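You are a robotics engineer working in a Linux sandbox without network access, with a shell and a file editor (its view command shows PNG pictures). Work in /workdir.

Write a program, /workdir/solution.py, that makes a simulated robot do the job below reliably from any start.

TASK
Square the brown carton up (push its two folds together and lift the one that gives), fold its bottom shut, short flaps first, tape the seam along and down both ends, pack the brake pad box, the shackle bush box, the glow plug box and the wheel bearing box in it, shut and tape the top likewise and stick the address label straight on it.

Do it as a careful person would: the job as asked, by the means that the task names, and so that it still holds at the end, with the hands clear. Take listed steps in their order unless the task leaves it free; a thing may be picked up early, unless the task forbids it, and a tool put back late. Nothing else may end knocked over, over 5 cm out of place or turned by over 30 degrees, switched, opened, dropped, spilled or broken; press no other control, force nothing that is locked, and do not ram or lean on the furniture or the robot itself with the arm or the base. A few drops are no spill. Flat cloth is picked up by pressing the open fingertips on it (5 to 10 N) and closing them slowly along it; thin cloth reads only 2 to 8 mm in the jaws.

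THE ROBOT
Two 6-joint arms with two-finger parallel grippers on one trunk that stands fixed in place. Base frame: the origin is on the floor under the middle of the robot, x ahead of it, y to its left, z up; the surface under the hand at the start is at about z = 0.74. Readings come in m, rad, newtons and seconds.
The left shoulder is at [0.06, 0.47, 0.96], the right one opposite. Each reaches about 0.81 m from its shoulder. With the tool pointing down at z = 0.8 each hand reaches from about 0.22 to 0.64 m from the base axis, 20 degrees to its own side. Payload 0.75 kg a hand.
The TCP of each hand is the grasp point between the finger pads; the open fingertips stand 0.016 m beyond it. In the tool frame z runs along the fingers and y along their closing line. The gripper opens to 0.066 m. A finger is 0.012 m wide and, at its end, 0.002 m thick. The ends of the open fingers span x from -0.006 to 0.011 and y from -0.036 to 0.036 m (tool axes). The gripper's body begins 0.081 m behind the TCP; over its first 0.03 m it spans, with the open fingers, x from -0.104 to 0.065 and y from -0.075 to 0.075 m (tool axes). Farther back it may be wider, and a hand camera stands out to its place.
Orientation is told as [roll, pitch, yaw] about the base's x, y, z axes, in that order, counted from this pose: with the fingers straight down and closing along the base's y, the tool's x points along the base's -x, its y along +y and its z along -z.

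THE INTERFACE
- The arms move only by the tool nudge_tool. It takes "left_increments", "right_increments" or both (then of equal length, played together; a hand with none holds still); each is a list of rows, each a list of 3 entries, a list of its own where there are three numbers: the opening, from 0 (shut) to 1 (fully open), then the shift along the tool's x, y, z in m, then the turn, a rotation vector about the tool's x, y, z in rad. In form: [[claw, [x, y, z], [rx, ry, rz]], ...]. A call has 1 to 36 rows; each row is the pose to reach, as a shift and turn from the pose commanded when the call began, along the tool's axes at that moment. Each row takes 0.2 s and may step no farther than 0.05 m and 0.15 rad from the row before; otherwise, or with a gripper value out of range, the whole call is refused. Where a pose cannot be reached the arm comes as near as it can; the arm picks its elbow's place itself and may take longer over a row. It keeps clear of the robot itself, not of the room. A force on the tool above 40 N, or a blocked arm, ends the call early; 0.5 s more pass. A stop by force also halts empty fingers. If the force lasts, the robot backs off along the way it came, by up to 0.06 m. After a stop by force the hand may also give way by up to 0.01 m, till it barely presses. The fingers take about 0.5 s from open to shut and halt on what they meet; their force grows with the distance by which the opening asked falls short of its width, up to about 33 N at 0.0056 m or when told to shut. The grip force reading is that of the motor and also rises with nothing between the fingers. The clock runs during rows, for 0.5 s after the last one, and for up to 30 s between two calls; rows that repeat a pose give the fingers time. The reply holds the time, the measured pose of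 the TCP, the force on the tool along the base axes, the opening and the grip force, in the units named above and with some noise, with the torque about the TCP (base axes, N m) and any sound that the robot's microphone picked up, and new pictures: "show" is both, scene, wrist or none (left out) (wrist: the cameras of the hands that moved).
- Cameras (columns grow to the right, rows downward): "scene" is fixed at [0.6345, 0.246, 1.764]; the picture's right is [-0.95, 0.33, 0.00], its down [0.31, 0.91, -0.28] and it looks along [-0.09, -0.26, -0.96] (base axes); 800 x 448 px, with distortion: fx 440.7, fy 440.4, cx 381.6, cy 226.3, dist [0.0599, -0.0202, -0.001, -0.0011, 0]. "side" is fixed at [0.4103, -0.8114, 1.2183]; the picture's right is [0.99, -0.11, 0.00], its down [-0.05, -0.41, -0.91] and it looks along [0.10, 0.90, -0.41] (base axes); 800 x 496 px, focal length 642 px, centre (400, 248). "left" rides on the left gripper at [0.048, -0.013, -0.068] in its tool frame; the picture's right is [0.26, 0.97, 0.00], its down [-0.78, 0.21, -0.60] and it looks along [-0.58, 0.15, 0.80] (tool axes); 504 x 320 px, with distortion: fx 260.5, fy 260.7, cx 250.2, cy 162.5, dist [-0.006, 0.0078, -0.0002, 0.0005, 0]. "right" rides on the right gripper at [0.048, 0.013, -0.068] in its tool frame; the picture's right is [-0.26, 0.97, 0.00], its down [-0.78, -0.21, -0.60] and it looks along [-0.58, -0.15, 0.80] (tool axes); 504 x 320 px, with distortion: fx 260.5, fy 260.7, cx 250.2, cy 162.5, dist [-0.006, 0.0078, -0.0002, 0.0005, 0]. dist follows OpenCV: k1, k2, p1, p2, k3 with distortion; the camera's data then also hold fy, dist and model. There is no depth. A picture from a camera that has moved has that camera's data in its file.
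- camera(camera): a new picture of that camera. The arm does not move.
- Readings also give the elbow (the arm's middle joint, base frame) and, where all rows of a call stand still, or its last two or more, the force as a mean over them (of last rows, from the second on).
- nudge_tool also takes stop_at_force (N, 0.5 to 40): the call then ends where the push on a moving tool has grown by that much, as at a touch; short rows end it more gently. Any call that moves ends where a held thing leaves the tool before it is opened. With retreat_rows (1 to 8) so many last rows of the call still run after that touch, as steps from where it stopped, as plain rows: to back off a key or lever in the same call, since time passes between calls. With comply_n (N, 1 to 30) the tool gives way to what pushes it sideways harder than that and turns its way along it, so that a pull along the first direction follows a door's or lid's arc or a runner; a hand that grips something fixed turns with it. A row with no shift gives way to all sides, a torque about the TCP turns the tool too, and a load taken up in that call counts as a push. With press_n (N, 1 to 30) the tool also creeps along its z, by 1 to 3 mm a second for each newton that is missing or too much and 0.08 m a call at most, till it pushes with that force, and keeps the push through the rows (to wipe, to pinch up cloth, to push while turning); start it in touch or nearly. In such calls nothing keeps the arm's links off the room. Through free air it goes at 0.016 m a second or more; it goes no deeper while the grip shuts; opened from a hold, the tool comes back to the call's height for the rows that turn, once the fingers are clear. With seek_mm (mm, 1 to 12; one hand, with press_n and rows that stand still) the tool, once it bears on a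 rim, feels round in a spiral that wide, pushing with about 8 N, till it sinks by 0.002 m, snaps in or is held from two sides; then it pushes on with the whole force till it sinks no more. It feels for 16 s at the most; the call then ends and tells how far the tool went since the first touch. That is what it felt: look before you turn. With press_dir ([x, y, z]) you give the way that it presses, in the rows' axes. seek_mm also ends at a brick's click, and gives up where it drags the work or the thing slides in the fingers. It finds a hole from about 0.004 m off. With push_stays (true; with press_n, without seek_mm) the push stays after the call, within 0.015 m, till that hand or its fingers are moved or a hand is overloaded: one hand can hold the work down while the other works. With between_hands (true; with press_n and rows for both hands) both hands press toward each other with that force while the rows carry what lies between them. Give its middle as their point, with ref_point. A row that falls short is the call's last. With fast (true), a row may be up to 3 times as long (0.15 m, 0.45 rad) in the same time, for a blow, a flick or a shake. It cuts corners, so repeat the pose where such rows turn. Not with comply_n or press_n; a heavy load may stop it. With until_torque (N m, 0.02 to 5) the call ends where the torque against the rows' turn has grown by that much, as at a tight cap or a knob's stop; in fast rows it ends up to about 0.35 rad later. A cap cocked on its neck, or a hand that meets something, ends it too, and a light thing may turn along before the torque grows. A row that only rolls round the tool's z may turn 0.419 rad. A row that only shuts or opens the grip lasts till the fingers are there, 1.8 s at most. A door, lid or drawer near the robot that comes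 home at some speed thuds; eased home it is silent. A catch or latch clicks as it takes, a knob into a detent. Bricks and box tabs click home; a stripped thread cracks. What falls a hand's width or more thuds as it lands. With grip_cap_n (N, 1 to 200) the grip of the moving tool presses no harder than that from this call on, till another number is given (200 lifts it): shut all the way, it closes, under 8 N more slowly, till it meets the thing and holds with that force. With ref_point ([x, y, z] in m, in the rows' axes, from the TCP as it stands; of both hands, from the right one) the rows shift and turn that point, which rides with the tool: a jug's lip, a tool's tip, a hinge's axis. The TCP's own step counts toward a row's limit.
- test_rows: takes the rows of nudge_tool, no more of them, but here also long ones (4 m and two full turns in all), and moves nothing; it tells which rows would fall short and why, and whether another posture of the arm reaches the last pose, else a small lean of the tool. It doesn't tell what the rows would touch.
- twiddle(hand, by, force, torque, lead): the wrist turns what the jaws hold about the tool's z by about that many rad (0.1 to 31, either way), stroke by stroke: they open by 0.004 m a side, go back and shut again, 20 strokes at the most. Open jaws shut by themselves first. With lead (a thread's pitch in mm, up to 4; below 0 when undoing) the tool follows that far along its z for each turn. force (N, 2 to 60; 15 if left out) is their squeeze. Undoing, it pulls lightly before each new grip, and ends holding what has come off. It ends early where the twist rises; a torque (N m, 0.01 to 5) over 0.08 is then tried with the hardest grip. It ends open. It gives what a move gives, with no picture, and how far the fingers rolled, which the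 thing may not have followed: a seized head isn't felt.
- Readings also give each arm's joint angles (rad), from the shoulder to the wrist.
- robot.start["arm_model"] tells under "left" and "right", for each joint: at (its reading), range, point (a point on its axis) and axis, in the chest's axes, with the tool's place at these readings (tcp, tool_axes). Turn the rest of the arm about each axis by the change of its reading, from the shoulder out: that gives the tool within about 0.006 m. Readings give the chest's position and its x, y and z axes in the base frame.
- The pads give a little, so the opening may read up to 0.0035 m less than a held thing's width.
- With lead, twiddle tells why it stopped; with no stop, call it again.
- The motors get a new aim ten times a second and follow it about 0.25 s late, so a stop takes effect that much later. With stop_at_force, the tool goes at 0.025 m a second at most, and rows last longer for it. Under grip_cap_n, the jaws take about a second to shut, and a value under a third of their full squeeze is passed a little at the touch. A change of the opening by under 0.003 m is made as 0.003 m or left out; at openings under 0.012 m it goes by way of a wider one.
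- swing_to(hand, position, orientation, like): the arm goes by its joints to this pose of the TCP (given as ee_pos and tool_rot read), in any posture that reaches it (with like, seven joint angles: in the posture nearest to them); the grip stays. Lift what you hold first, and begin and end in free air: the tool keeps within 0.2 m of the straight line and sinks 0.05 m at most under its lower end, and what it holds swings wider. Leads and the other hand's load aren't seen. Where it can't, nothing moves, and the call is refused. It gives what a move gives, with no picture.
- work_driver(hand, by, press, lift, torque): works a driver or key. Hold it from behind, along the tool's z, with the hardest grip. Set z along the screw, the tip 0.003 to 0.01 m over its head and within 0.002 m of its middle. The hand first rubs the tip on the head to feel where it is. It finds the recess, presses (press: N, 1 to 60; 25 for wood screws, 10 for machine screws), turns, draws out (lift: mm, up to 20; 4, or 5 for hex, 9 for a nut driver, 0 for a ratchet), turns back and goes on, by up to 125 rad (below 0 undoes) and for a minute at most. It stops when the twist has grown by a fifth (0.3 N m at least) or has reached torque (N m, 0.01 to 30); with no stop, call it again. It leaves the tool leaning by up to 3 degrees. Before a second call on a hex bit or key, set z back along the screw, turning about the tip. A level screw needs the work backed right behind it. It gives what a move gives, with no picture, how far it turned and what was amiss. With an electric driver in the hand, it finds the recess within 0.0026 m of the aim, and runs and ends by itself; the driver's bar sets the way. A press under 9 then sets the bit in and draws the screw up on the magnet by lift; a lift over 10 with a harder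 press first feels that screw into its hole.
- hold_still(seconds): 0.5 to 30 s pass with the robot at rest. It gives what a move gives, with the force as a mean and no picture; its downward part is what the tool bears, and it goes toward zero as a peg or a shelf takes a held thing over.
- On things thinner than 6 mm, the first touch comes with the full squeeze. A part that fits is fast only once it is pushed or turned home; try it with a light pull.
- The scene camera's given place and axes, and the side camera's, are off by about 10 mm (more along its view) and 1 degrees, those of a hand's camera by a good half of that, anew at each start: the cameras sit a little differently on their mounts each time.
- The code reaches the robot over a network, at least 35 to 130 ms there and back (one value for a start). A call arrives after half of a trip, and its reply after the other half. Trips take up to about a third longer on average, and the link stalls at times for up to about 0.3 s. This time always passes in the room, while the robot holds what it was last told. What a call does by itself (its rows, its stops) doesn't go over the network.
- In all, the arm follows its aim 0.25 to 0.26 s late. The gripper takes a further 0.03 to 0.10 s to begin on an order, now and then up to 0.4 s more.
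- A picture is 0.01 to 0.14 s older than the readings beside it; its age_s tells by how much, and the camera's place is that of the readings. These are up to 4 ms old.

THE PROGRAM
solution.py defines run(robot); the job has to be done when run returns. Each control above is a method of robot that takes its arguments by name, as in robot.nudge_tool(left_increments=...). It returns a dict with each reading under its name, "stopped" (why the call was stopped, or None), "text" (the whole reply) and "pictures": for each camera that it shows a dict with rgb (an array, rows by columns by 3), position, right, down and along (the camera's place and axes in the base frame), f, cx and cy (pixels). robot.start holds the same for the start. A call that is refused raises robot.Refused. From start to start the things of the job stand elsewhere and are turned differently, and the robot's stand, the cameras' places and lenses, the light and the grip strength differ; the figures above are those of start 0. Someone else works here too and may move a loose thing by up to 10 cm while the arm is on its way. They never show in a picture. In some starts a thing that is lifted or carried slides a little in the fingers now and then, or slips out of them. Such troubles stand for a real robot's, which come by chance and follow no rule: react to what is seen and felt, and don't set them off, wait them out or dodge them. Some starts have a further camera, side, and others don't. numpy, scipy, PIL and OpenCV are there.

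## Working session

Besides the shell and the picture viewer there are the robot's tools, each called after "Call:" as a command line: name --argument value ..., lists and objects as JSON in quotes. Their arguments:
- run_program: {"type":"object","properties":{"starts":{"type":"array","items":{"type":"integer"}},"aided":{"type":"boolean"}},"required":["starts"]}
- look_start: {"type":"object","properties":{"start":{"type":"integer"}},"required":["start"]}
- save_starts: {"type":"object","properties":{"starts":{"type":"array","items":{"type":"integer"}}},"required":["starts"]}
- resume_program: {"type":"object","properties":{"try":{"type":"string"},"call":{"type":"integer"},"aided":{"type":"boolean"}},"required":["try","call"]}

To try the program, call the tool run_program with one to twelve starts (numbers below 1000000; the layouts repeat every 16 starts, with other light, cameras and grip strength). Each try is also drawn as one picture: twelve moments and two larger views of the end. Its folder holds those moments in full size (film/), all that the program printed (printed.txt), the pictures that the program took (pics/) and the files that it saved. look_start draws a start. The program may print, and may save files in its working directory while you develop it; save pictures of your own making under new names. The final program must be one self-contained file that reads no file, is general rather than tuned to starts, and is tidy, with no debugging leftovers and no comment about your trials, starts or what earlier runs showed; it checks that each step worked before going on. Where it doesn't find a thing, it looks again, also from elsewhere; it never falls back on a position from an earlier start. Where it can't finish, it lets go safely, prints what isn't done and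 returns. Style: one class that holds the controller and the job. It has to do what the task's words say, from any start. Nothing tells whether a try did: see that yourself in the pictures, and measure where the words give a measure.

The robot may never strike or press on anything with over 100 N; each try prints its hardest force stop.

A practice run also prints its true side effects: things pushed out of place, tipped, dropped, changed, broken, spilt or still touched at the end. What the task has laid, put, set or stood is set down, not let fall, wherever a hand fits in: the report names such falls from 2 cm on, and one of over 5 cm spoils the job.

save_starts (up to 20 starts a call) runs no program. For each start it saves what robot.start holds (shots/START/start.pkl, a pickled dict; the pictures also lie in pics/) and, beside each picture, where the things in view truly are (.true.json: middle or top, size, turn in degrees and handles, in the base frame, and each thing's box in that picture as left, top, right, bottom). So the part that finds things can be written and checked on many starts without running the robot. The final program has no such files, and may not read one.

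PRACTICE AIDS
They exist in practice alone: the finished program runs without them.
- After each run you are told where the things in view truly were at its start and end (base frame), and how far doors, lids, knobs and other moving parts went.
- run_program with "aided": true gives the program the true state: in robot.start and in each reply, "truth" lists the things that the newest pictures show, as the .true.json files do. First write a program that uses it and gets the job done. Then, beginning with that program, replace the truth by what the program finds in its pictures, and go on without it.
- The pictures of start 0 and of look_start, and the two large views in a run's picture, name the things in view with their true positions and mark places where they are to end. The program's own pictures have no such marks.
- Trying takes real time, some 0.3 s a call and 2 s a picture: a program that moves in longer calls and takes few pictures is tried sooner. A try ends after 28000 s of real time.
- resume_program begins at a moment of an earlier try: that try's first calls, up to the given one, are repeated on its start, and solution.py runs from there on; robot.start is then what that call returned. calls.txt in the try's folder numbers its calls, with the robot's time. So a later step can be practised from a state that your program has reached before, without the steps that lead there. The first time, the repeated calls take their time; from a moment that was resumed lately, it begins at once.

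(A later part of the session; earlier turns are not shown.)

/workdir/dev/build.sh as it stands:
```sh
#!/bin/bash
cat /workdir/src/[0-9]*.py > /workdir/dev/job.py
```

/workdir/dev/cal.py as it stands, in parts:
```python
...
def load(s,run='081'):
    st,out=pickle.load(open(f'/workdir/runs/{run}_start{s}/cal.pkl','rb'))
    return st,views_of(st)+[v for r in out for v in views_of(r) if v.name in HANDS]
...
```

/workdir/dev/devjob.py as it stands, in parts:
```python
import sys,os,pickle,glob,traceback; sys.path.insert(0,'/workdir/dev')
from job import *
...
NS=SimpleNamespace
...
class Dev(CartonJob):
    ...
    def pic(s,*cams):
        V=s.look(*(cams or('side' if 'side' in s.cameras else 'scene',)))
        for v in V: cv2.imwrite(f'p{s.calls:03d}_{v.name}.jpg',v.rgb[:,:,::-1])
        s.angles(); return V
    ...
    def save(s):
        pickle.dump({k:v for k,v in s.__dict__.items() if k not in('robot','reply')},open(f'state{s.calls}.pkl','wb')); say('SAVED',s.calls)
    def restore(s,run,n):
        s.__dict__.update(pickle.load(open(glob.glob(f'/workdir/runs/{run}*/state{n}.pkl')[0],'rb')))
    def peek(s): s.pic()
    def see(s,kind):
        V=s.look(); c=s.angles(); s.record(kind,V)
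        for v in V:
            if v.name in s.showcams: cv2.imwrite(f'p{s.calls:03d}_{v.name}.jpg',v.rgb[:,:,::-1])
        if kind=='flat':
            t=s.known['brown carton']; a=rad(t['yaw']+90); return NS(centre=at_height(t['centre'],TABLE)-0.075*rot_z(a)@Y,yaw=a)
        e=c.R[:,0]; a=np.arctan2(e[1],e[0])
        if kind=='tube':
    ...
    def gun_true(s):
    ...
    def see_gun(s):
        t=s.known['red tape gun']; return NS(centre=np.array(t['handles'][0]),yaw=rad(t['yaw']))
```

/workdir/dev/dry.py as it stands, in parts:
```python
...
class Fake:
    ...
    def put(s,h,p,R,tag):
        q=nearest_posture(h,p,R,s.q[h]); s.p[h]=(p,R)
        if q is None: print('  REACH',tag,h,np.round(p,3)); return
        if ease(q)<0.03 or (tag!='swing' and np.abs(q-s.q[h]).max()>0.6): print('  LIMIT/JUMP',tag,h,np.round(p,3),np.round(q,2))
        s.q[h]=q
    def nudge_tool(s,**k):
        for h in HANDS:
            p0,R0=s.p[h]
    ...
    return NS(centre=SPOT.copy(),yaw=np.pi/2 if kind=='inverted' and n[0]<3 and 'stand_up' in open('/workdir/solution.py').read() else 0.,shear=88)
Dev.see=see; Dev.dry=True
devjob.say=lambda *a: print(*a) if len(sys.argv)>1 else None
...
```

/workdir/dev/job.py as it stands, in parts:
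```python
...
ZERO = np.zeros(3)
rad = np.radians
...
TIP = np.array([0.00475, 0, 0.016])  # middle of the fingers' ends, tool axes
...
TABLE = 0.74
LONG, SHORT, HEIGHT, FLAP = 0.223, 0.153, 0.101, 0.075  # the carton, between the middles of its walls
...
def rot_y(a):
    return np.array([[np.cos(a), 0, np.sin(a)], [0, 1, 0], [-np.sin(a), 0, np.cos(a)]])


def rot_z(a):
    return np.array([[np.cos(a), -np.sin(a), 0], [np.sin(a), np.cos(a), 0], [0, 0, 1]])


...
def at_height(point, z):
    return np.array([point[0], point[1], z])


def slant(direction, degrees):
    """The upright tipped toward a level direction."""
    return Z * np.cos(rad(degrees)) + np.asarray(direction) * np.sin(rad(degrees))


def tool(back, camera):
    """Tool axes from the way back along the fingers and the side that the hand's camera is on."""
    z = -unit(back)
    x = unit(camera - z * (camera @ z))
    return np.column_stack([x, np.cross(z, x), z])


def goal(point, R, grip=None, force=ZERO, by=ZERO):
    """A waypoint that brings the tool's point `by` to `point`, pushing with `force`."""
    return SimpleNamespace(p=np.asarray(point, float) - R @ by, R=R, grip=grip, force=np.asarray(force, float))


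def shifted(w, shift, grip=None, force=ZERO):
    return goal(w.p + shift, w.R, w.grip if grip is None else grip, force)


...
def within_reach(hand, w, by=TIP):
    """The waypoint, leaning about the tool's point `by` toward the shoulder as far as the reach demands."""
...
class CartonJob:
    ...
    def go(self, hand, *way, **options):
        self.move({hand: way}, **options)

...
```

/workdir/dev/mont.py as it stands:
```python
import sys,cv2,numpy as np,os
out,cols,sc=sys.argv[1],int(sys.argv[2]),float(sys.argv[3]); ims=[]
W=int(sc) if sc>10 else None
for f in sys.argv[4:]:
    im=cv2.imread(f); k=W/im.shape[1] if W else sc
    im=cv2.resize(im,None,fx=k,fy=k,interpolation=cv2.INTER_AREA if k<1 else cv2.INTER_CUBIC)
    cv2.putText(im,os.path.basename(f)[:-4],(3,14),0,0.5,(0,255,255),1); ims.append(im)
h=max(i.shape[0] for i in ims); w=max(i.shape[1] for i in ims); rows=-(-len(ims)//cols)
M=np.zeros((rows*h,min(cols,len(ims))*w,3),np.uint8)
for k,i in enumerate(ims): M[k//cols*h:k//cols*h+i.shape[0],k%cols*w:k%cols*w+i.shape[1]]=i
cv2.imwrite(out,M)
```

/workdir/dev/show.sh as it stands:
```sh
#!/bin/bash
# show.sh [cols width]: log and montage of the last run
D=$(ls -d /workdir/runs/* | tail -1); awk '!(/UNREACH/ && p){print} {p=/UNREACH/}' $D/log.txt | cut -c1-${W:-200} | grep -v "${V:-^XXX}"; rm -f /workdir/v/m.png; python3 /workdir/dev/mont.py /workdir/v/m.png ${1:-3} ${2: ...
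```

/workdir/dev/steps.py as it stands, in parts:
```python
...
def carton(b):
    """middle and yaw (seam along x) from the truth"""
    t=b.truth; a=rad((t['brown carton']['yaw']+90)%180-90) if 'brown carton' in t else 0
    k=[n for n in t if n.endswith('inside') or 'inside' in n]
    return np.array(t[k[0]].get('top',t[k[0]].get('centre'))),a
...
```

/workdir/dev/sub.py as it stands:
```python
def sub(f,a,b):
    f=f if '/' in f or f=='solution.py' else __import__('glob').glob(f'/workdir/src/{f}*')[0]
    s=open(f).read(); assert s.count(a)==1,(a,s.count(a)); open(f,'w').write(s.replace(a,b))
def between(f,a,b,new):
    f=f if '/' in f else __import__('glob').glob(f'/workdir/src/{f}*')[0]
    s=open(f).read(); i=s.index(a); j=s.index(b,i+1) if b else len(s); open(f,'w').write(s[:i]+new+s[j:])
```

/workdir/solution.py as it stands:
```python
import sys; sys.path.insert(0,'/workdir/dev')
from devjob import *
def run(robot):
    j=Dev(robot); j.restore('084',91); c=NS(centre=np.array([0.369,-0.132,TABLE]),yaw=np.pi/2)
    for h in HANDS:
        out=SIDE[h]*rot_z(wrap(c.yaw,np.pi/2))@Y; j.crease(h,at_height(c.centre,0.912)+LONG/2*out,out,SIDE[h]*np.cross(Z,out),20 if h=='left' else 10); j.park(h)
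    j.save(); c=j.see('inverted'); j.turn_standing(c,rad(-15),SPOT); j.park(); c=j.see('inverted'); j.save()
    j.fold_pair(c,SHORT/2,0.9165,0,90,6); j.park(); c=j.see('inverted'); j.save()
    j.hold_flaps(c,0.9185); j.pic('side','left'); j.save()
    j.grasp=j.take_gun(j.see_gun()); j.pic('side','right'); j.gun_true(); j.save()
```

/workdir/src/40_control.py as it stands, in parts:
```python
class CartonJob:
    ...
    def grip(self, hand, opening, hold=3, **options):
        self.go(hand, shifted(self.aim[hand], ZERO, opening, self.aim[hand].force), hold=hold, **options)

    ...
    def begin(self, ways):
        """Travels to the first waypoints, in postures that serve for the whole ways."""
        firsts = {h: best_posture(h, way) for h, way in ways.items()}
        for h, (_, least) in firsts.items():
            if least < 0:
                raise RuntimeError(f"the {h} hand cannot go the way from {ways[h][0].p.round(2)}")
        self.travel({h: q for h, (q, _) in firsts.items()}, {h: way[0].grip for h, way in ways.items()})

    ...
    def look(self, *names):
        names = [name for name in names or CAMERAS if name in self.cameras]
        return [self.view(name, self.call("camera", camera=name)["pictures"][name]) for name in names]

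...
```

View /workdir/v/m.png

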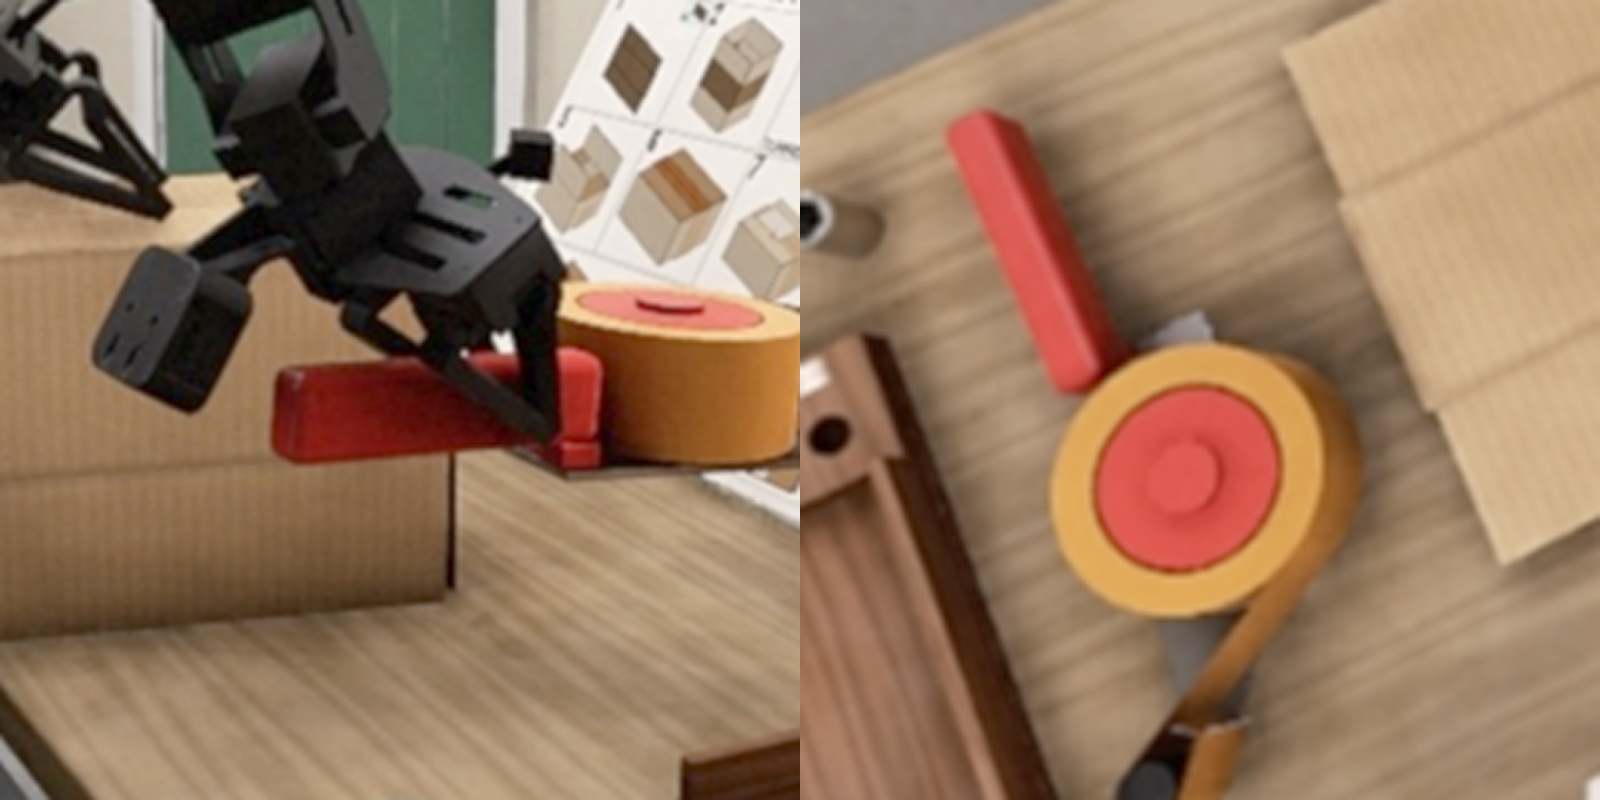

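```bash
cd /workdir; for n in 072 073 074 075 076; do echo == $n; tail -n +3 runs/${n}_start12/solution.py | cut -c1-240; grep -E "roller|heard|rip|snap" runs/${n}_start12/log.txt | cut -c1-170| head -14; done; grep -E "roller|heard|rip|snap" runs/078_start12/log.txt | cut -c1-170
```

```text
== 072
def run(robot):
    b=Arm(robot); b.load('070',121)
    def look(*c): b.pic(*(c or ('side',))); b.angles(); gun_true(b); b.tell('tape ')
    G,ro=gun_frame(41); b.arm={'right':(ro,G@[0.055,0.018,0.013])}
    P=lambda x,z,l,F=0*Z:gun_pose([x,-0.102-(x-0.41)*0.035,z],l,F,d=41)
    def do(*w,step=0.008,**k): b.move({'right':list(w)},step=step,tstep=0.06,hold=1,**k)
    do(P(0.55,0.862,3)); look('side')
    do(P(0.534,0.862,3,-4*X)); look('side')
    do(P(0.534,0.89,4,-4*X),P(0.534,0.918,10,-3*X)); look('side')
    do(P(0.534,0.932,15,-1*X),P(0.527,0.94,18,0*Z),P(0.515,0.938,20,-2*Z),P(0.50,0.932,25,-6*Z),P(0.47,0.932,25,-7*Z)); look('scene','left','side'); b.save()
    roller [ 0.543 -0.111  0.864] gz [ 0.03 -1.    0.02] lean 0 in tool [-0.155 -0.039  0.112] gx [-0.76 -0.05  0.64]
    roller [ 0.532 -0.102  0.861] gz [-0.1  -0.99  0.  ] lean 1 in tool [-0.15  -0.034  0.118] gx [-0.76 -0.03  0.65]
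126 t178  r:[0.534,-0.094,1.108] e[1,0,-5] F[15,5,-1] o0.022 heard: rip
    roller [ 0.533 -0.106  0.913] gz [-0.03 -1.    0.  ] lean 8 in tool [-0.153 -0.031  0.117] gx [-0.76 -0.01  0.65]
128 t183  r:[0.419,-0.092,1.117] e[1,-1,-3] F[5,2,3] o0.023 heard: rip, rip
    roller [ 0.492 -0.121  0.931] gz [-0.03 -1.    0.07] lean 29 in tool [-0.168 -0.013  0.11 ] gx [-0.8   0.06  0.6 ]
== 073
def run(robot):
    b=Arm(robot); b.load('072',131)
    def look(*c): b.pic(*(c or ('side',))); b.angles(); gun_true(b); b.tell('tape ')
    P=lambda x,z,l,F=0*Z,dy=0.012:gun_pose([x,-0.102+dy-(x-0.41)*0.035,z],l,F,d=41)
    def do(*w,step=0.008,**k): b.move({'right':list(w)},step=step,tstep=0.06,hold=1,**k)
    do(P(0.485,0.932,25,-8*Z))
    b.to('left',b.aim['left'][0]+[-0.02,0.01,0.03],g=0); b.to('left',b.aim['left'][0]+[0,0.09,0.0],g=0)
    R=leaning(52,0,X); t=np.array([0.41,-0.047,0.918])-R@[0.0095,0,0.016]
    W=[(t+0.03*Z+0.02*Y,R,0),(t+0.005*Z,R,0),(t,R,0,-12*Z)]; start_way(b,'left',W); b.move({'left':W[1:]},step=0.01); look('scene','side')
    F=-7*Z-4*X
    do(P(0.44,0.932,25,F),P(0.38,0.932,30,F)); look('scene','side')
    do(P(0.30,0.932,45,F)); look('scene','side'); b.save()
    do(P(0.285,0.926,50,-5*Z),P(0.282,0.912,55,4*X-4*Z),P(0.282,0.865,55,4*X-4*Z)); look('scene','side'); b.save()
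    roller [ 0.493 -0.119  0.932] gz [-0.03 -0.99  0.14] lean 25 in tool [-0.175 -0.021  0.097] gx [-0.84  0.02  0.55]
139 t196  r:[0.306,-0.073,1.118] e[-6,3,3] F[4,2,7] o0.023 heard: rip, rip, rip
    roller [ 0.378 -0.108  0.931] gz [-0.04 -0.99  0.1 ] lean 28 in tool [-0.176 -0.023  0.1  ] gx [-0.83  0.01  0.55]
142 t200  r:[0.209,-0.071,1.099] e[21,2,8] F[3,4,6] o0.024 right hand out of reach, approached as far as the arm can: row 13 (row 13: joint 6 at its end (1 is at the sho 
    roller [ 0.323 -0.111  0.93 ] gz [-0.05 -0.99  0.12] lean 43 in tool [-0.182 -0.017  0.099] gx [-0.84  0.06  0.54]
    roller [ 0.322 -0.11   0.93 ] gz [-0.04 -0.99  0.12] lean 44 in tool [-0.182 -0.022  0.1  ] gx [-0.84  0.04  0.54]
== 074
def run(robot):
    b=Arm(robot); b.load('070',112)
    def look(*c): b.pic(*(c or ('side',))); gun_true(b); b.tell('tape ')
    R=Rz(np.pi)@DOWN
    b.swing('right',[0.407,-0.404,0.86],R); look('right')
    b.to('right',[0.408,-0.404,0.769],step=0.015,hold=1); b.to('right',g=0,hold=4); look('right')
    b.weight['right']=4; b.to('right',[0.415,-0.404,0.94],step=0.012,hold=1); look('side','right'); b.save()
    G,ro=gun_frame(45); b.arm={'right':(ro,G@[0.055,0.018,0.0])}
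    W=[gun_pose([0.55,-0.30,0.86],3,d=45),gun_pose([0.555,-0.113,0.862],3,d=45)]
    b.move({'right':W},step=0.02,tstep=0.08,hold=1); look('side','scene','right'); b.save()
    roller [ 0.58  -0.324  0.702] gz [ 0.16 -0.85 -0.5 ] lean 80 in tool [ 0.173 -0.081  0.157] gx [ 0.95 -0.28  0.16]
    roller [ 0.584 -0.335  0.702] gz [ 0.12 -0.86 -0.5 ] lean 80 in tool [ 0.18  -0.067  0.065] gx [ 0.96 -0.22  0.16]
    roller [ 0.609 -0.329  0.914] gz [-0.35  0.85 -0.39] lean 72 in tool [ 0.196 -0.073  0.022] gx [ 0.93 -0.23  0.29]
    roller [ 0.659 -0.222  0.903] gz [0.85 0.52 0.06] lean 17 in tool [ 0.189 -0.075  0.03 ] gx [ 0.89 -0.23  0.38]
== 075
def run(robot):
    b=Arm(robot); b.load('070',112)
    def look(*c): b.pic(*(c or ('side',))); gun_true(b); b.tell('tape ')
    R=Ry(rad(-34))@Rz(np.pi)@DOWN; p=np.array([0.408,-0.405,0.769])
    W=[(p+0.08*Z,R),(p,R),(p+0.12*Z,R)]; b.say([(np.round(x[1],2),np.round(x[2:5],2)) for x in branches('right',W)])
    start_way(b,'right',W); look('right')
    b.to('right',p,step=0.015,hold=1); b.to('right',g=0,hold=4); look('right','side')
    G,ro=gun_frame(40); b.arm={'right':(ro,G@[0.055,0.018,0.0])}
    b.weight['right']=4; b.to('right',p+0.10*Z,step=0.012,hold=1); look('side','right'); b.call('hold_still',seconds=4); look(); b.save()
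    W=[gun_pose([0.55,-0.30,0.86],3,d=40),gun_pose([0.555,-0.113,0.862],3,d=40)]
    b.move({'right':W},step=0.02,tstep=0.08,hold=1); look('side','scene','right'); b.save()
    P=lambda x,z,l,F=0*Z:gun_pose([x,-0.106-(x-0.41)*0.035,z],l,F,d=40)
    def do(*w,step=0.008,**k): b.move({'right':list(w)},step=step,tstep=0.06,hold=1,**k)
    do(P(0.55,0.862,3),P(0.534,0.862,3,-5*X)); look('side')
    do(P(0.534,0.89,4,-4*X+3*Z),P(0.534,0.918,8,-3*X+4*Z)); look('side')
    do(P(0.534,0.934,12,-1*X+4*Z),P(0.527,0.94,12,-3*X+2*Z),P(0.515,0.938,12,-2*Z-4*X),P(0.50,0.932,12,-5*Z-4*X),P(0.48,0.932,12,-6*Z-4*X)); look('scene','left','side'); b.save()
    roller [ 0.602 -0.437  0.769] gz [ 0. -0.  1.] lean 90 in tool [0.118 0.032 0.175] gx [0.83 0.01 0.56]
    roller [ 0.603 -0.454  0.769] gz [-0.  0.  1.] lean 90 in tool [0.163 0.052 0.108] gx [0.83 0.03 0.56]
    roller [ 0.598 -0.456  0.805] gz [ 0.32 -0.05  0.95] lean 71 in tool [0.124 0.053 0.156] gx [0.61 0.07 0.79]
    roller [ 0.599 -0.456  0.806] gz [ 0.32 -0.07  0.95] lean 71 in tool [0.124 0.053 0.157] gx [0.61 0.06 0.79]
    roller [ 0.548 -0.066  0.868] gz [-0.04 -0.96 -0.28] lean 1 in tool [0.112 0.036 0.155] gx [0.56 0.04 0.83]
    roller [ 0.536 -0.064  0.863] gz [-0.07 -0.96 -0.28] lean 2 in tool [0.115 0.027 0.155] gx [ 0.56 -0.    0.83]
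    roller [ 0.528 -0.056  0.93 ] gz [-0.02 -0.96 -0.29] lean 7 in tool [0.116 0.028 0.155] gx [ 0.57 -0.    0.82]
    roller [ 0.465 -0.055  0.934] gz [-0.02 -0.96 -0.27] lean 9 in tool [0.117 0.032 0.155] gx [0.57 0.02 0.82]
== 076
def run(robot):
    b=Arm(robot); b.load('075',123)
    def look(*c): b.pic(*(c or ('side',))); gun_true(b); b.tell('tape ')
    G,ro=gun_frame(55); b.arm={'right':(ro,G@[0.055,0.018,0.0])}
    P=lambda x,z,l,F=0*Z:gun_pose([x,-0.108-(x-0.41)*0.035,z],l,F,d=55)
    def do(*w,step=0.008,**k): b.move({'right':list(w)},step=step,tstep=0.06,hold=1,**k)
    b.move({'right':[gun_pose([0.55,-0.30,0.86],8,d=55),P(0.548,0.868,8)]},step=0.02,tstep=0.08,hold=1); look()
    do(P(0.534,0.868,7,-5*X)); look('side')
    do(P(0.534,0.89,8,-4*X+3*Z),P(0.534,0.918,12,-3*X+4*Z)); look('side')
    do(P(0.534,0.934,15,-1*X+4*Z),P(0.527,0.94,16,-3*X+2*Z),P(0.515,0.938,16,-2*Z-4*X),P(0.50,0.932,16,-5*Z-4*X),P(0.48,0.932,16,-6*Z-4*X)); look('scene','left','side'); b.save()
    do(P(0.482,0.932,16,-8*Z))
    b.to('left',b.aim['left'][0]+[-0.02,0.01,0.03],g=0); b.to('left',b.aim['left'][0]+[0,0.09,0.0],g=0)
    R=leaning(52,0,X); t=np.array([0.41,-0.047,0.918])-R@[0.0095,0,0.016]
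    W=[(t+0.03*Z+0.02*Y,R,0),(t+0.005*Z,R,0),(t,R,0,-12*Z)]; start_way(b,'left',W); b.move({'left':W[1:]},step=0.01)
    F=-6*Z-4*X
    do(P(0.44,0.932,16,F),P(0.38,0.932,20,F)); look('side')
    do(P(0.30,0.932,42,F)); look('scene','side'); b.save()
    do(P(0.285,0.926,48,-5*Z-2*X),P(0.282,0.912,52,4*X-4*Z),P(0.282,0.865,52,4*X-4*Z)); look('scene','side'); b.save()
    roller [ 0.54  -0.117  0.864] gz [-0.06 -1.   -0.02] lean 5 in tool [0.117 0.04  0.156] gx [0.56 0.05 0.82]
    roller [ 0.53  -0.117  0.86 ] gz [-0.06 -1.   -0.02] lean 5 in tool [0.118 0.033 0.157] gx [0.56 0.01 0.83]
    roller [ 0.531 -0.111  0.917] gz [-0.03 -1.   -0.03] lean 11 in tool [0.119 0.031 0.157] gx [0.56 0.   0.83]
130 t186  r:[0.45,-0.104,1.131] e[-9,6,5] F[6,2,7] o0.022 heard: rip
    roller [ 0.463 -0.108  0.931] gz [-0.05 -1.   -0.03] lean 13 in tool [0.119 0.038 0.157] gx [0.57 0.04 0.82]
139 t199  r:[0.337,-0.103,1.132] e[-8,4,8] F[4,2,8] o0.021 heard: rip, rip, rip
    roller [ 0.357 -0.107  0.93 ] gz [-0.05 -1.   -0.03] lean 15 in tool [0.121 0.046 0.155] gx [0.58 0.07 0.81]
141 t204  r:[0.189,-0.102,1.106] e[-7,3,9] F[3,2,10] o0.023 heard: rip, rip
    roller [ 0.302 -0.117  0.929] gz [-0.05 -1.   -0.02] lean 43 in tool [0.137 0.033 0.156] gx [ 0.62 -0.02  0.78]
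    roller [ 0.342 -0.173  0.933] gz [-0.08 -0.9   0.42] lean 72 in tool [ 0.183 -0.012  0.119] gx [ 0.75 -0.22  0.63]
    roller [ 0.259 -0.103  0.924] gz [-0.08 -1.    0.  ] lean 41 in tool [0.137 0.062 0.152] gx [0.62 0.13 0.77]
    roller [ 0.268 -0.113  0.902] gz [-0.09 -1.    0.02] lean 46 in tool [0.141 0.064 0.15 ] gx [0.63 0.13 0.77]
148 t210  r:[0.145,-0.085,1.062] e[0,-1,-1] F[-4,-1,-1] o0.022 heard: rip
    roller [ 0.278 -0.115  0.895] gz [-0.09 -1.    0.02] lean 48 in tool [0.141 0.063 0.151] gx [0.63 0.13 0.77]
150 t212  r:[0.145,-0.085,1.018] e[-1,-2,-5] F[-5,-1,0] o0.022 heard: rip
    roller [ 0.277 -0.121  0.849] gz [-0.1  -0.99  0.04] lean 48 in tool [0.145 0.063 0.148] gx [0.64 0.13 0.76]
152 t214  r:[0.18,-0.085,1.044] e[4,-1,-5] F[-3,1,-7] o0.022 heard: snap
    roller [ 0.276 -0.114  0.855] gz [-0.1  -0.99  0.03] lean 36 in tool [0.136 0.066 0.15 ] gx [0.62 0.15 0.77]
    roller [ 0.273 -0.109  0.864] gz [-0.07 -1.    0.03] lean 29 in tool [0.131 0.063 0.151] gx [0.61 0.14 0.78]
    roller [ 0.267 -0.101  0.87 ] gz [-0.07 -1.    0.02] lean 21 in tool [0.125 0.062 0.152] gx [0.6  0.14 0.79]
    roller [ 0.216 -0.098  0.929] gz [-0.08 -1.    0.02] lean 20 in tool [0.126 0.063 0.152] gx [0.6  0.15 0.79]
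```

```bash
cd /workdir; cat > src/64_tape.py <<'E'

    # ---- Taping

    def hold_flaps(self, carton, top):
        """Presses both long flaps shut with the open left hand, from the near end."""
        axes = rot_z(carton.yaw)
        back = rot_z(min(carton.yaw, rad(-20))) @ -X
        R = tool(slant(back, 46), Z)

        def pressing(height, force):
            return goal(at_height(carton.centre, top + height) - 0.01 * axes[:, 0], R, 1, -force * Z, TIP)

        way = [within_reach("left", pressing(0.09, 0)), pressing(0.03, 4), pressing(0.002, 12)]
        self.begin({"left": way})
        self.go("left", *way, step=0.012, hold=1)

    def hold_side(self, carton, top):
        """Moves the left hand out of the tape's way, onto the left flap."""
        e, n, _ = rot_z(carton.yaw).T
        R = tool(slant(n, 52), Z)

        def pressing(out, height, force):
            return goal(at_height(carton.centre, top + height) + out * n, R, 0, -force * Z, TIP)

        self.go("left", shifted(self.aim["left"], 0.035 * Z - 0.02 * e + 0.01 * n, 0))
        self.go("left", shifted(self.aim["left"], 0.09 * n))
        way = [pressing(0.08, 0.035, 0), pressing(0.058, 0.008, 0), pressing(0.058, 0.003, 12)]
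        self.begin({"left": way})
        self.go("left", *way, step=0.012)

    def take_gun(self, gun):
        """Lifts the gun in a light grip, so that it tips until its handle rests on the palm."""
        along = rot_z(gun.yaw) @ X
        grasp = goal(at_height(gun.centre, 0.769) + 0.041 * along, tool(slant(-along, 34), along), 0.75)
        way = [shifted(grasp, 0.08 * Z), grasp]
        self.begin({"right": way})
        self.go("right", *way, step=0.015, hold=1)
        self.grip("right", 0, hold=5, grip_cap_n=15)
        self.load["right"] = SimpleNamespace(weight=4, point=np.array([0.11, 0.033, 0.157]), middle=np.array([0.035, -0.018, 0.045]))
        self.go("right", shifted(grasp, 0.14 * Z, 0), step=0.012, hold=2)
        self.grip("right", 0, hold=2, grip_cap_n=200)
        return grasp

    def gun_goal(self, roller, e, lean, force=ZERO):
        """The waypoint that holds the gun's roller at a point, the gun leaning back from the way `e`."""
        down, ahead = -slant(-e, lean), slant(e, 90 - lean)
        R = np.column_stack([down, ahead, np.cross(down, ahead)]) @ self.gun.axes.T
        return goal(roller, R, 0, force, self.gun.roller)

    def run_tape(self, carton, top):
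        e, n, _ = rot_z(carton.yaw).T
        end = LONG / 2 + 0.0135

        def at(along, height, lean, pull=0, down=0, aside=0):
            roller = at_height(carton.centre, top + 0.012 + height) + along * e + aside * n
            return self.gun_goal(roller, e, lean, -pull * e - down * Z)

        def do(*stages, step=0.008):
            self.go("right", *[at(*stage) for stage in stages], step=step, turn=0.06, hold=1)
            self.peek()

        self.go("right", at(end + 0.02, -0.04, 8, aside=-0.2), at(end + 0.015, -0.066, 2), step=0.02, turn=0.08, hold=1)
        self.peek()
        self.save()
        do((end, -0.066, 1, 5))
        do((end, -0.04, 2, 4, -3), (end, -0.012, 6, 3, -4))
        do((end, 0.004, 12, 1, -4), (end - 0.008, 0.01, 14, 3, -2), (end - 0.02, 0.007, 14, 4, 2),
           (end - 0.035, 0, 14, 4, 5), (end - 0.06, 0, 14, 4, 6))
        do((end - 0.06, 0, 14, 0, 8))
        self.hold_side(carton, top)
        self.save()
        do((0.03, 0, 16, 4, 6), (-0.03, 0, 20, 4, 6))
        do((-end + 0.02, 0, 42, 4, 6))
        self.save()
        do((-end + 0.005, 0, 45, 4, 4), (-end - 0.008, 0, 48, 4, 0))
        do((-end - 0.006, -0.02, 50, 0, 3), (-end, -0.03, 50, -4, 3))
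        do((-end, -0.07, 50, -5, 4))
        self.save()
        do((-end, -0.07, 40, -5, 4))
        do((-end, -0.07, 30, -5, 4))
        do((-end, -0.07, 22, -5, 4))
        self.save()
        do((-end - 0.035, -0.07, 22), (-end - 0.04, 0.02, 22))
E
python3 - <<'E'
import sys; sys.path.insert(0,'/workdir/dev')
from sub import *
sub('/workdir/dev/devjob.py',"    def peek(s): s.pic()\n","""    def peek(s):
        s.pic()
        if s.load['right']: s.gun_true()
    def see_held_gun(s):
        s.look('side','scene'); hp,G=s.gun_true()
        d=np.arctan2(G[2,0],G[0,0]); gx=np.array([np.cos(d),0,np.sin(d)]); G=np.column_stack([gx,-Y,np.cross(gx,-Y)]); hp[1]=0
        s.gun=NS(axes=G,roller=hp+G@[0.235,-0.033,0]); s.load['right']=NS(weight=4,point=s.gun.roller,middle=hp+G@[0.093,0.018,0])
""")
sub('/workdir/dev/dry.py',"Dev.see=see;","""Dev.gun_true=lambda s:(np.array([-0.023,0,-0.033]),rot_y(-rad(55))@np.diag([1,-1,-1.])); Dev.look=lambda s,*a:[]
Dev.see=see;""")
E
cat > solution.py <<'E'
import sys; sys.path.insert(0,'/workdir/dev')
from devjob import *
def run(robot):
    j=Dev(robot); j.restore('085',139); c=NS(centre=np.array([0.387,-0.140,TABLE]),yaw=rad(-13.3))
    j.grasp=j.take_gun(j.see_gun()); j.see_held_gun(); j.pic('right'); j.save()
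    j.run_tape(c,0.9185); j.pic('scene'); j.save()
E
bash dev/build.sh; python3 dev/dry.py
```

```text
  LIMIT/JUMP row right [ 0.44  -0.39   0.965] [ 0.23 -0.13  2.13  3.06 -0.64  0.59]
  LIMIT/JUMP row right [ 0.443 -0.39   0.972] [ 0.22 -0.12  2.09  3.09 -0.69  0.62]
  LIMIT/JUMP row right [ 0.446 -0.389  0.978] [ 0.21 -0.12  2.05  3.14 -0.74  0.65]
  LIMIT/JUMP row right [ 0.448 -0.388  0.985] [ 0.2  -0.11  2.01 -3.11 -0.79  0.69]
  LIMIT/JUMP row right [ 0.451 -0.387  0.992] [ 0.19 -0.09  1.97 -3.08 -0.84  0.73]
  LIMIT/JUMP row right [ 0.454 -0.387  0.998] [ 0.17 -0.08  1.94 -3.05 -0.88  0.77]
  LIMIT/JUMP row right [ 0.37  -0.127  1.132] [ 0.8  -0.08  1.57 -3.03 -0.97  2.42]
  LIMIT/JUMP row right [ 0.363 -0.126  1.132] [ 0.82 -0.09  1.59 -3.05 -0.96  2.44]
  LIMIT/JUMP row right [ 0.355 -0.124  1.132] [ 0.84 -0.11  1.61 -3.07 -0.95  2.47]
  LIMIT/JUMP row right [ 0.348 -0.122  1.132] [ 0.86 -0.12  1.62 -3.1  -0.94  2.49]
  LIMIT/JUMP row right [ 0.341 -0.121  1.132] [ 0.89 -0.13  1.64 -3.12 -0.93  2.52]
  LIMIT/JUMP row right [ 0.334 -0.119  1.132] [ 0.91 -0.15  1.66  3.14 -0.92  2.55]
  LIMIT/JUMP row right [ 0.327 -0.117  1.132] [ 0.93 -0.16  1.67  3.12 -0.92  2.58]
  LIMIT/JUMP row right [ 0.318 -0.115  1.132] [ 0.96 -0.17  1.69  3.1  -0.91  2.61]
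  LIMIT/JUMP row right [ 0.312 -0.114  1.132] [ 0.98 -0.18  1.7   3.07 -0.91  2.64]
  LIMIT/JUMP row right [ 0.312 -0.114  1.132] [ 0.98 -0.18  1.7   3.07 -0.91  2.64]
  LIMIT/JUMP row right [ 0.251 -0.1    1.122] [ 1.26 -0.25  1.85  2.67 -0.86  3.03]
  LIMIT/JUMP row right [ 0.243 -0.098  1.12 ] [ 1.3  -0.26  1.86  2.62 -0.86  3.08]
  LIMIT/JUMP row right [ 0.235 -0.097  1.119] [ 1.33 -0.26  1.87  2.57 -0.87  3.13]
  LIMIT/JUMP row right [ 0.227 -0.095  1.118] [ 1.37 -0.26  1.88  2.52 -0.88 -3.12]
  LIMIT/JUMP row right [ 0.22  -0.093  1.116] [ 1.41 -0.26  1.89  2.47 -0.89 -3.06]
  LIMIT/JUMP row right [ 0.225 -0.092  1.073] [ 1.37 -0.24  2.    2.48 -0.76 -3.03]
  LIMIT/JUMP row right [ 0.232 -0.094  1.075] [ 1.32 -0.24  1.99  2.56 -0.74 -3.1 ]
  LIMIT/JUMP row right [ 0.239 -0.097  1.077] [ 1.28 -0.24  1.98  2.63 -0.73  3.11]
  LIMIT/JUMP row right [ 0.239 -0.097  1.077] [ 1.28 -0.24  1.98  2.63 -0.73  3.11]
  LIMIT/JUMP row right [ 0.227 -0.094  1.076] [ 1.32 -0.25  1.98  2.61 -0.75 -3.12]
  LIMIT/JUMP row right [ 0.218 -0.091  1.077] [ 1.35 -0.25  1.98  2.6  -0.76 -3.09]
  LIMIT/JUMP row right [ 0.208 -0.087  1.078] [ 1.38 -0.25  1.98  2.59 -0.77 -3.05]
  LIMIT/JUMP row right [ 0.187 -0.083  1.104] [ 1.45 -0.26  1.91  2.6  -0.86 -3.03]
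  LIMIT/JUMP row right [ 0.187 -0.083  1.111] [ 1.45 -0.26  1.88  2.61 -0.88 -3.05]
  LIMIT/JUMP row right [ 0.187 -0.083  1.119] [ 1.45 -0.26  1.86  2.62 -0.9  -3.06]
  LIMIT/JUMP row right [ 0.187 -0.084  1.126] [ 1.45 -0.27  1.84  2.62 -0.93 -3.07]
  LIMIT/JUMP row right [ 0.187 -0.084  1.134] [ 1.45 -0.27  1.81  2.63 -0.95 -3.08]
  LIMIT/JUMP row right [ 0.186 -0.085  1.141] [ 1.45 -0.27  1.79  2.64 -0.97 -3.09]
  LIMIT/JUMP row right [ 0.186 -0.085  1.148] [ 1.45 -0.27  1.76  2.64 -1.   -3.1 ]
  LIMIT/JUMP row right [ 0.186 -0.085  1.155] [ 1.46 -0.26  1.74  2.65 -1.02 -3.12]
  LIMIT/JUMP row right [ 0.186 -0.084  1.161] [ 1.46 -0.26  1.71  2.65 -1.04 -3.13]
  LIMIT/JUMP row right [ 0.186 -0.084  1.166] [ 1.46 -0.25  1.68  2.66 -1.07 -3.14]
  LIMIT/JUMP row right [ 0.186 -0.084  1.166] [ 1.46 -0.25  1.68  2.66 -1.07 -3.14]
dry ok 63
```

```bash
cd /workdir; python3 - <<'E'
import sys; sys.path.insert(0,'/workdir/dev')
from sub import *
sub('64','''        self.go("right", at(end + 0.02, -0.04, 8, aside=-0.2), at(end + 0.015, -0.066, 2), step=0.02, turn=0.08, hold=1)
''','''        approach = [at(end - 0.02, -0.02, 15, aside=-0.22), at(end + 0.02, -0.05, 4, aside=-0.13), at(end + 0.015, -0.066, 2)]
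        self.begin({"right": approach + [at(0, 0, 16), at(-end, -0.07, 50)]})
        self.go("right", *approach, step=0.02, turn=0.08, hold=1)
''')
sub('/workdir/dev/dry.py',"        s.q[h]=q\n","""        s.q[h]=q
        if os.environ.get('TR')==h[0]: print(tag,np.round(p,3),np.round(q,2),np.round(p+R@[0.11,0.033,0.157],3))
""")
E
bash dev/build.sh; python3 dev/dry.py; TR=r python3 dev/dry.py | sed -n '50,110p' | awk 'NR%3==0'
```

```text
dry ok 60
row [ 0.529 -0.165  1.079] [ 0.42  0.44  1.01  0.46  1.3  -1.03] [ 0.512 -0.165  0.885]
row [ 0.518 -0.157  1.091] [ 0.44  0.42  1.    0.46  1.32 -1.  ] [ 0.499 -0.154  0.898]
row [ 0.516 -0.159  1.116] [ 0.44  0.41  0.94  0.45  1.36 -0.98] [ 0.502 -0.155  0.922]
row [ 0.509 -0.16   1.128] [ 0.46  0.36  0.97  0.42  1.34 -0.97] [ 0.502 -0.159  0.934]
row [ 0.505 -0.16   1.141] [ 0.47  0.34  0.97  0.39  1.34 -0.96] [ 0.504 -0.16   0.946]
row [ 0.494 -0.162  1.153] [ 0.5   0.25  1.06  0.33  1.25 -0.98] [ 0.512 -0.166  0.96 ]
row [ 0.472 -0.154  1.158] [ 0.56  0.17  1.16  0.27  1.19 -0.95] [ 0.498 -0.161  0.965]
row [ 0.453 -0.149  1.141] [ 0.59  0.14  1.26  0.26  1.16 -0.92] [ 0.474 -0.157  0.948]
row [ 0.438 -0.146  1.132] [ 0.62  0.1   1.34  0.25  1.12 -0.9 ] [ 0.457 -0.155  0.938]
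row [ 0.42  -0.142  1.13 ] [ 0.66  0.06  1.4   0.23  1.1  -0.86] [ 0.438 -0.152  0.936]
row [ 0.431 -0.152  1.128] [ 0.63  0.06  1.4   0.21  1.09 -0.89] [ 0.455 -0.167  0.936]
row [ 0.414 -0.146  1.128] [ 0.67  0.02  1.44  0.19  1.07 -0.85] [ 0.438 -0.159  0.936]
row [ 0.388 -0.137  1.129] [ 0.74 -0.03  1.51  0.16  1.04 -0.79] [ 0.413 -0.148  0.936]
row [ 0.366 -0.131  1.128] [ 0.8  -0.08  1.57  0.11  1.   -0.72] [ 0.393 -0.142  0.936]
row [ 0.345 -0.126  1.128] [ 0.86 -0.12  1.62  0.05  0.97 -0.65] [ 0.376 -0.137  0.936]
row [ 0.324 -0.122  1.127] [ 0.93 -0.16  1.67 -0.03  0.95 -0.56] [ 0.359 -0.133  0.937]
row [ 0.309 -0.119  1.127] [ 0.98 -0.18  1.7  -0.08  0.94 -0.5 ] [ 0.348 -0.13   0.937]
row [ 0.288 -0.114  1.124] [ 1.08 -0.22  1.76 -0.22  0.9  -0.37] [ 0.338 -0.126  0.936]
row [ 0.266 -0.108  1.12 ] [ 1.19 -0.24  1.82 -0.37  0.88 -0.22] [ 0.327 -0.122  0.936]
row [ 0.243 -0.104  1.117] [ 1.3  -0.26  1.86 -0.52  0.9  -0.06] [ 0.316 -0.12   0.937]
```

Call:
resume_program --try "085_start12" --call 139 --aided true

```text
start 12: the program crashed; ended at 268 s after 10 calls; force stops 0; side effects: tape gun is still touched; carton back bottom is still touched; carton front bottom is still touched; picture: runs/086_start12/film.png
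truly, at the start (base frame, m): brown carton middle [0.455, -0.025, 0.742], turned -90.0 degrees; brake pad box middle [0.33, 0.177, 0.759], turned -94.0 degrees; brown carton inside top [0.41, -0.025, 0.818], turned -90.0 degrees; shackle bush box middle [0.678, 0.224, 0.76], turned 68.0 degrees; glow plug box middle [0.415, 0.177, 0.752], turned -91.0 degrees; wheel bearing box middle [0.542, 0.268, 0.751], turned 94.0 degrees; address label middle [0.39, 0.317, 0.815], turned -90.0 degrees; brown carton front bottom flap middle [0.366, -0.025, 0.742], turned to 0.0 degrees (shut 90.0, open 0.0); brown carton left bottom flap middle [0.37, 0.01, 0.748], turned to 0.0 degrees (shut 90.0, open 0.0); brown carton back bottom flap middle [0.366, -0.175, 0.751], turned to 0.0 degrees (shut 90.0, open 0.0); brown carton left wall middle [0.455, 0.01, 0.748], turned to 2.0 degrees (shut 90.0, open 0.0); brown carton back wall middle [0.455, -0.175, 0.751], turned to 178.0 degrees (shut 90.0, open 0.0); brown carton right bottom flap middle [0.37, -0.21, 0.744], turned to -0.0 degrees (shut 90.0, open 0.0); brown carton right wall middle [0.455, -0.21, 0.744], turned to 2.0 degrees (shut 90.0, open 0.0); brown carton left top flap middle [0.54, 0.01, 0.748], turned to 0.0 degrees (shut 90.0, open 0.0); brown carton front top flap middle [0.544, -0.025, 0.742], turned to 0.0 degrees (shut 90.0, open 0.0)
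truly, at the end (base frame, m): brown carton middle [0.366, -0.214, 0.866], turned -13.0 degrees; brake pad box middle [0.33, 0.177, 0.759], turned -94.0 degrees; brown carton inside top [0.383, -0.14, 0.911], turned -13.0 degrees; shackle bush box middle [0.678, 0.224, 0.76], turned 68.0 degrees; glow plug box middle [0.415, 0.177, 0.752], turned -91.0 degrees; wheel bearing box middle [0.542, 0.268, 0.751], turned 94.0 degrees; address label middle [0.39, 0.317, 0.815], turned -90.0 degrees; brown carton front bottom flap middle [0.375, -0.177, 0.917], turned to 90.3 degrees (shut 90.0, open 0.0); brown carton left bottom flap middle [0.315, -0.125, 0.913], turned to 90.1 degrees (shut 90.0, open 0.0); brown carton back bottom flap middle [0.399, -0.104, 0.917], turned to 90.3 degrees (shut 90.0, open 0.0); red tape gun middle [0.459, -0.38, 0.895], turned 3.0 degrees; brown carton right bottom flap middle [0.459, -0.156, 0.913], turned to 90.1 degrees (shut 90.0, open 0.0); brown carton back wall middle [0.408, -0.066, 0.866], turned to 92.6 degrees (shut 90.0, open 0.0); brown carton left wall middle [0.278, -0.114, 0.866], turned to 87.4 degrees (shut 90.0, open 0.0); brown carton right wall middle [0.496, -0.166, 0.866], turned to 87.4 degrees (shut 90.0, open 0.0); brown carton front top flap middle [0.366, -0.213, 0.778], turned to 1.4 degrees (shut 90.0, open 0.0)
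truly, parts that move: brown carton front bottom flap turns from 90 (shut) to 0 (open) degrees: 0 at the start, -1.5 to 90.3 on the way, 90.3 at the end; brown carton left bottom flap turns from 90 (shut) to 0 (open) degrees: 0 at the start, 0 to 159.7 on the way, 90.1 at the end; brown carton back bottom flap turns from 90 (shut) to 0 (open) degrees: 0 at the start, -1.5 to 90.3 on the way, 90.3 at the end; brown carton left wall turns from 90 (shut) to 0 (open) degrees: 2 at the start, 2 to 87.7 on the way, 87.4 at the end; brown carton back wall turns from 90 (shut) to 0 (open) degrees: 178 at the start, 92.3 to 178 on the way, 92.6 at the end; brown carton right bottom flap turns from 90 (shut) to 0 (open) degrees: -0 at the start, -0 to 163.4 on the way, 90.1 at the end; brown carton right wall turns from 90 (shut) to 0 (open) degrees: 2 at the start, 2 to 87.7 on the way, 87.4 at the end; brown carton left top flap turns from 90 (shut) to 0 (open) degrees: 0 at the start, 0 to 0 on the way, 0 at the end
Traceback (most recent call last):
  File "solution.py", line 6, in run
    j.run_tape(c,0.9185); j.pic('scene'); j.save()
    ~~~~~~~~~~^^^^^^^^^^
  File "/workdir/dev/job.py", line 692, in run_tape
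    self.begin({"right": approach + [at(0, 0, 16), at(-end, -0.07, 50)]})
    ~~~~~~~~~~^^^^^^^^^^^^^^^^^^^^^^^^^^^^^^^^^^^^^^^^^^^^^^^^^^^^^^^^^^^
  File "/workdir/dev/job.py", line 446, in begin
    self.travel({h: q for h, (q, _) in firsts.items()}, {h: way[0].grip for h, way in ways.items()})
    ~~~~~~~~~~~^^^^^^^^^^^^^^^^^^^^^^^^^^^^^^^^^^^^^^^^^^^^^^^^^^^^^^^^^^^^^^^^^^^^^^^^^^^^^^^^^^^^^
  File "/workdir/dev/job.py", line 431, in travel
    self.swing(h, q)
    ~~~~~~~~~~^^^^^^
  File "/workdir/dev/job.py", line 364, in swing
    self.call("swing_to", hand=hand, position=command.p.tolist(), like=np.insert(q, 2, 0).tolist(),
    ~~~~~~~~~^^^^^^^^^^^^^^^^^^^^^^^^^^^^^^^^^^^^^^^^^^^^^^^^^^^^^^^^^^^^^^^^^^^^^^^^^^^^^^^^^^^^^^
  File "/workdir/dev/devjob.py", line 29, in call
    r=super().call(name,**k); s.calls+=1
  File "/workdir/dev/job.py", line 320, in call
    reply = getattr(self.robot, name)(**arguments)
Refused: it found no way there; nothing moved
```

```bash
cd /workdir; V="carton" bash dev/show.sh 4 450
```

```text
141 t257 take_gun r:[0.405,-0.401,0.847] e[-2,-1,-2] F[0,0,0] o0.050
142 t259 take_gun r:[0.405,-0.4,0.768] e[-2,0,-1] F[-3,0,3] o0.050
143 t262 take_gun r:[0.406,-0.4,0.768] e[-1,0,-1] F[-3,-1,2] o0.022
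144 t266 take_gun r:[0.405,-0.398,0.909] e[-2,3,0] F[0,0,-9] o0.022
145 t267 take_gun r:[0.405,-0.399,0.909] e[-2,1,0] F[2,-1,-6] o0.022
     roller [ 0.595 -0.425  0.848] gz [0.33 0.03 0.94] lean 71 in tool [0.123 0.033 0.155] d 52.8 gx.y -0.005 hp [-0.019  0.001 -0.032]
SAVED 148
```

View /workdir/v/m.png

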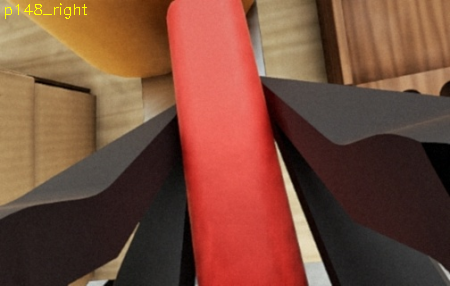

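```bash
cd /workdir; TR=r python3 dev/dry.py | sed -n '1,50p' | awk 'NR%2==0'; python3 - <<'E'
import sys,pickle; sys.path.insert(0,'/workdir/dev')
from devjob import *
s=pickle.load(open('/workdir/runs/086_start12/state148.pkl','rb')); print(s['posture'],s['gun'])
E
```

```text
row [ 0.408 -0.388  0.849] [ 0.3   0.04  2.48  1.83 -0.12  1.42] [ 0.591 -0.398  0.783]
row [ 0.406 -0.387  0.835] [ 0.3   0.09  2.49  1.4  -0.11  1.84] [ 0.589 -0.395  0.767]
row [ 0.405 -0.388  0.807] [ 0.3   0.19  2.5   0.74 -0.17  2.51] [ 0.587 -0.397  0.739]
row [ 0.406 -0.387  0.781] [ 0.3   0.3   2.5   0.45 -0.26  2.81] [ 0.587 -0.395  0.712]
row [ 0.41  -0.385  0.769] [ 0.3   0.35  2.49  0.37 -0.31  2.89] [ 0.592 -0.393  0.702]
row [ 0.41  -0.385  0.769] [ 0.3   0.35  2.49  0.37 -0.31  2.89] [ 0.592 -0.393  0.702]
row [ 0.41  -0.385  0.769] [ 0.3   0.35  2.49  0.37 -0.31  2.89] [ 0.592 -0.393  0.702]
row [ 0.41  -0.385  0.769] [ 0.3   0.35  2.49  0.37 -0.31  2.89] [ 0.592 -0.393  0.702]
row [ 0.41  -0.386  0.8  ] [ 0.3   0.23  2.5   0.54 -0.22  2.71] [ 0.594 -0.394  0.735]
row [ 0.415 -0.385  0.826] [ 0.3   0.14  2.49  0.87 -0.15  2.38] [ 0.599 -0.393  0.764]
row [ 0.419 -0.383  0.854] [ 0.3   0.05  2.46  1.52 -0.11  1.72] [ 0.604 -0.39   0.794]
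row [ 0.42  -0.385  0.879] [ 0.3  -0.03  2.44  2.16 -0.15  1.07] [ 0.606 -0.393  0.823]
row [ 0.421 -0.386  0.904] [ 0.3  -0.1   2.42  2.5  -0.22  0.73] [ 0.608 -0.395  0.85 ]
row [ 0.421 -0.388  0.929] [ 0.3  -0.17  2.38  2.66 -0.31  0.56] [ 0.608 -0.398  0.875]
row [ 0.421 -0.388  0.929] [ 0.3  -0.17  2.38  2.66 -0.31  0.56] [ 0.608 -0.398  0.875]
row [ 0.421 -0.388  0.929] [ 0.3  -0.17  2.38  2.66 -0.31  0.56] [ 0.608 -0.398  0.875]
swing [ 0.419 -0.375  1.12 ] [-0.   -0.23  1.76  0.53  1.25 -1.59] [ 0.449 -0.391  0.928]
row [ 0.419 -0.375  1.12 ] [-0.   -0.23  1.76  0.53  1.25 -1.59] [ 0.449 -0.391  0.928]
row [ 0.448 -0.351  1.106] [ 0.06 -0.1   1.66  0.52  1.25 -1.51] [ 0.464 -0.364  0.912]
row [ 0.475 -0.331  1.098] [ 0.11  0.02  1.54  0.51  1.27 -1.44] [ 0.481 -0.341  0.903]
row [ 0.502 -0.31   1.089] [ 0.15  0.15  1.4   0.51  1.3  -1.37] [ 0.498 -0.318  0.895]
row [ 0.521 -0.281  1.084] [ 0.2   0.24  1.28  0.5   1.31 -1.29] [ 0.513 -0.288  0.889]
row [ 0.53  -0.245  1.08 ] [ 0.28  0.31  1.2   0.48  1.29 -1.22] [ 0.52  -0.25   0.885]
row [ 0.539 -0.209  1.076] [ 0.34  0.39  1.1   0.46  1.28 -1.14] [ 0.527 -0.213  0.882]
row [ 0.546 -0.173  1.071] [ 0.41  0.48  0.96  0.44  1.3  -1.05] [ 0.532 -0.176  0.877]
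{'left': array([ 1.275,  0.948,  0.687, -0.713,  1.075, -2.005]), 'right': array([ 0.272, -0.155,  2.416,  2.721, -0.327,  0.598])} namespace(axes=array([[ 0.605, -0.   ,  0.796],
       [ 0.   , -1.   ,  0.   ],
       [ 0.796, -0.   , -0.605]]), roller=array([0.123, 0.033, 0.156]))
```

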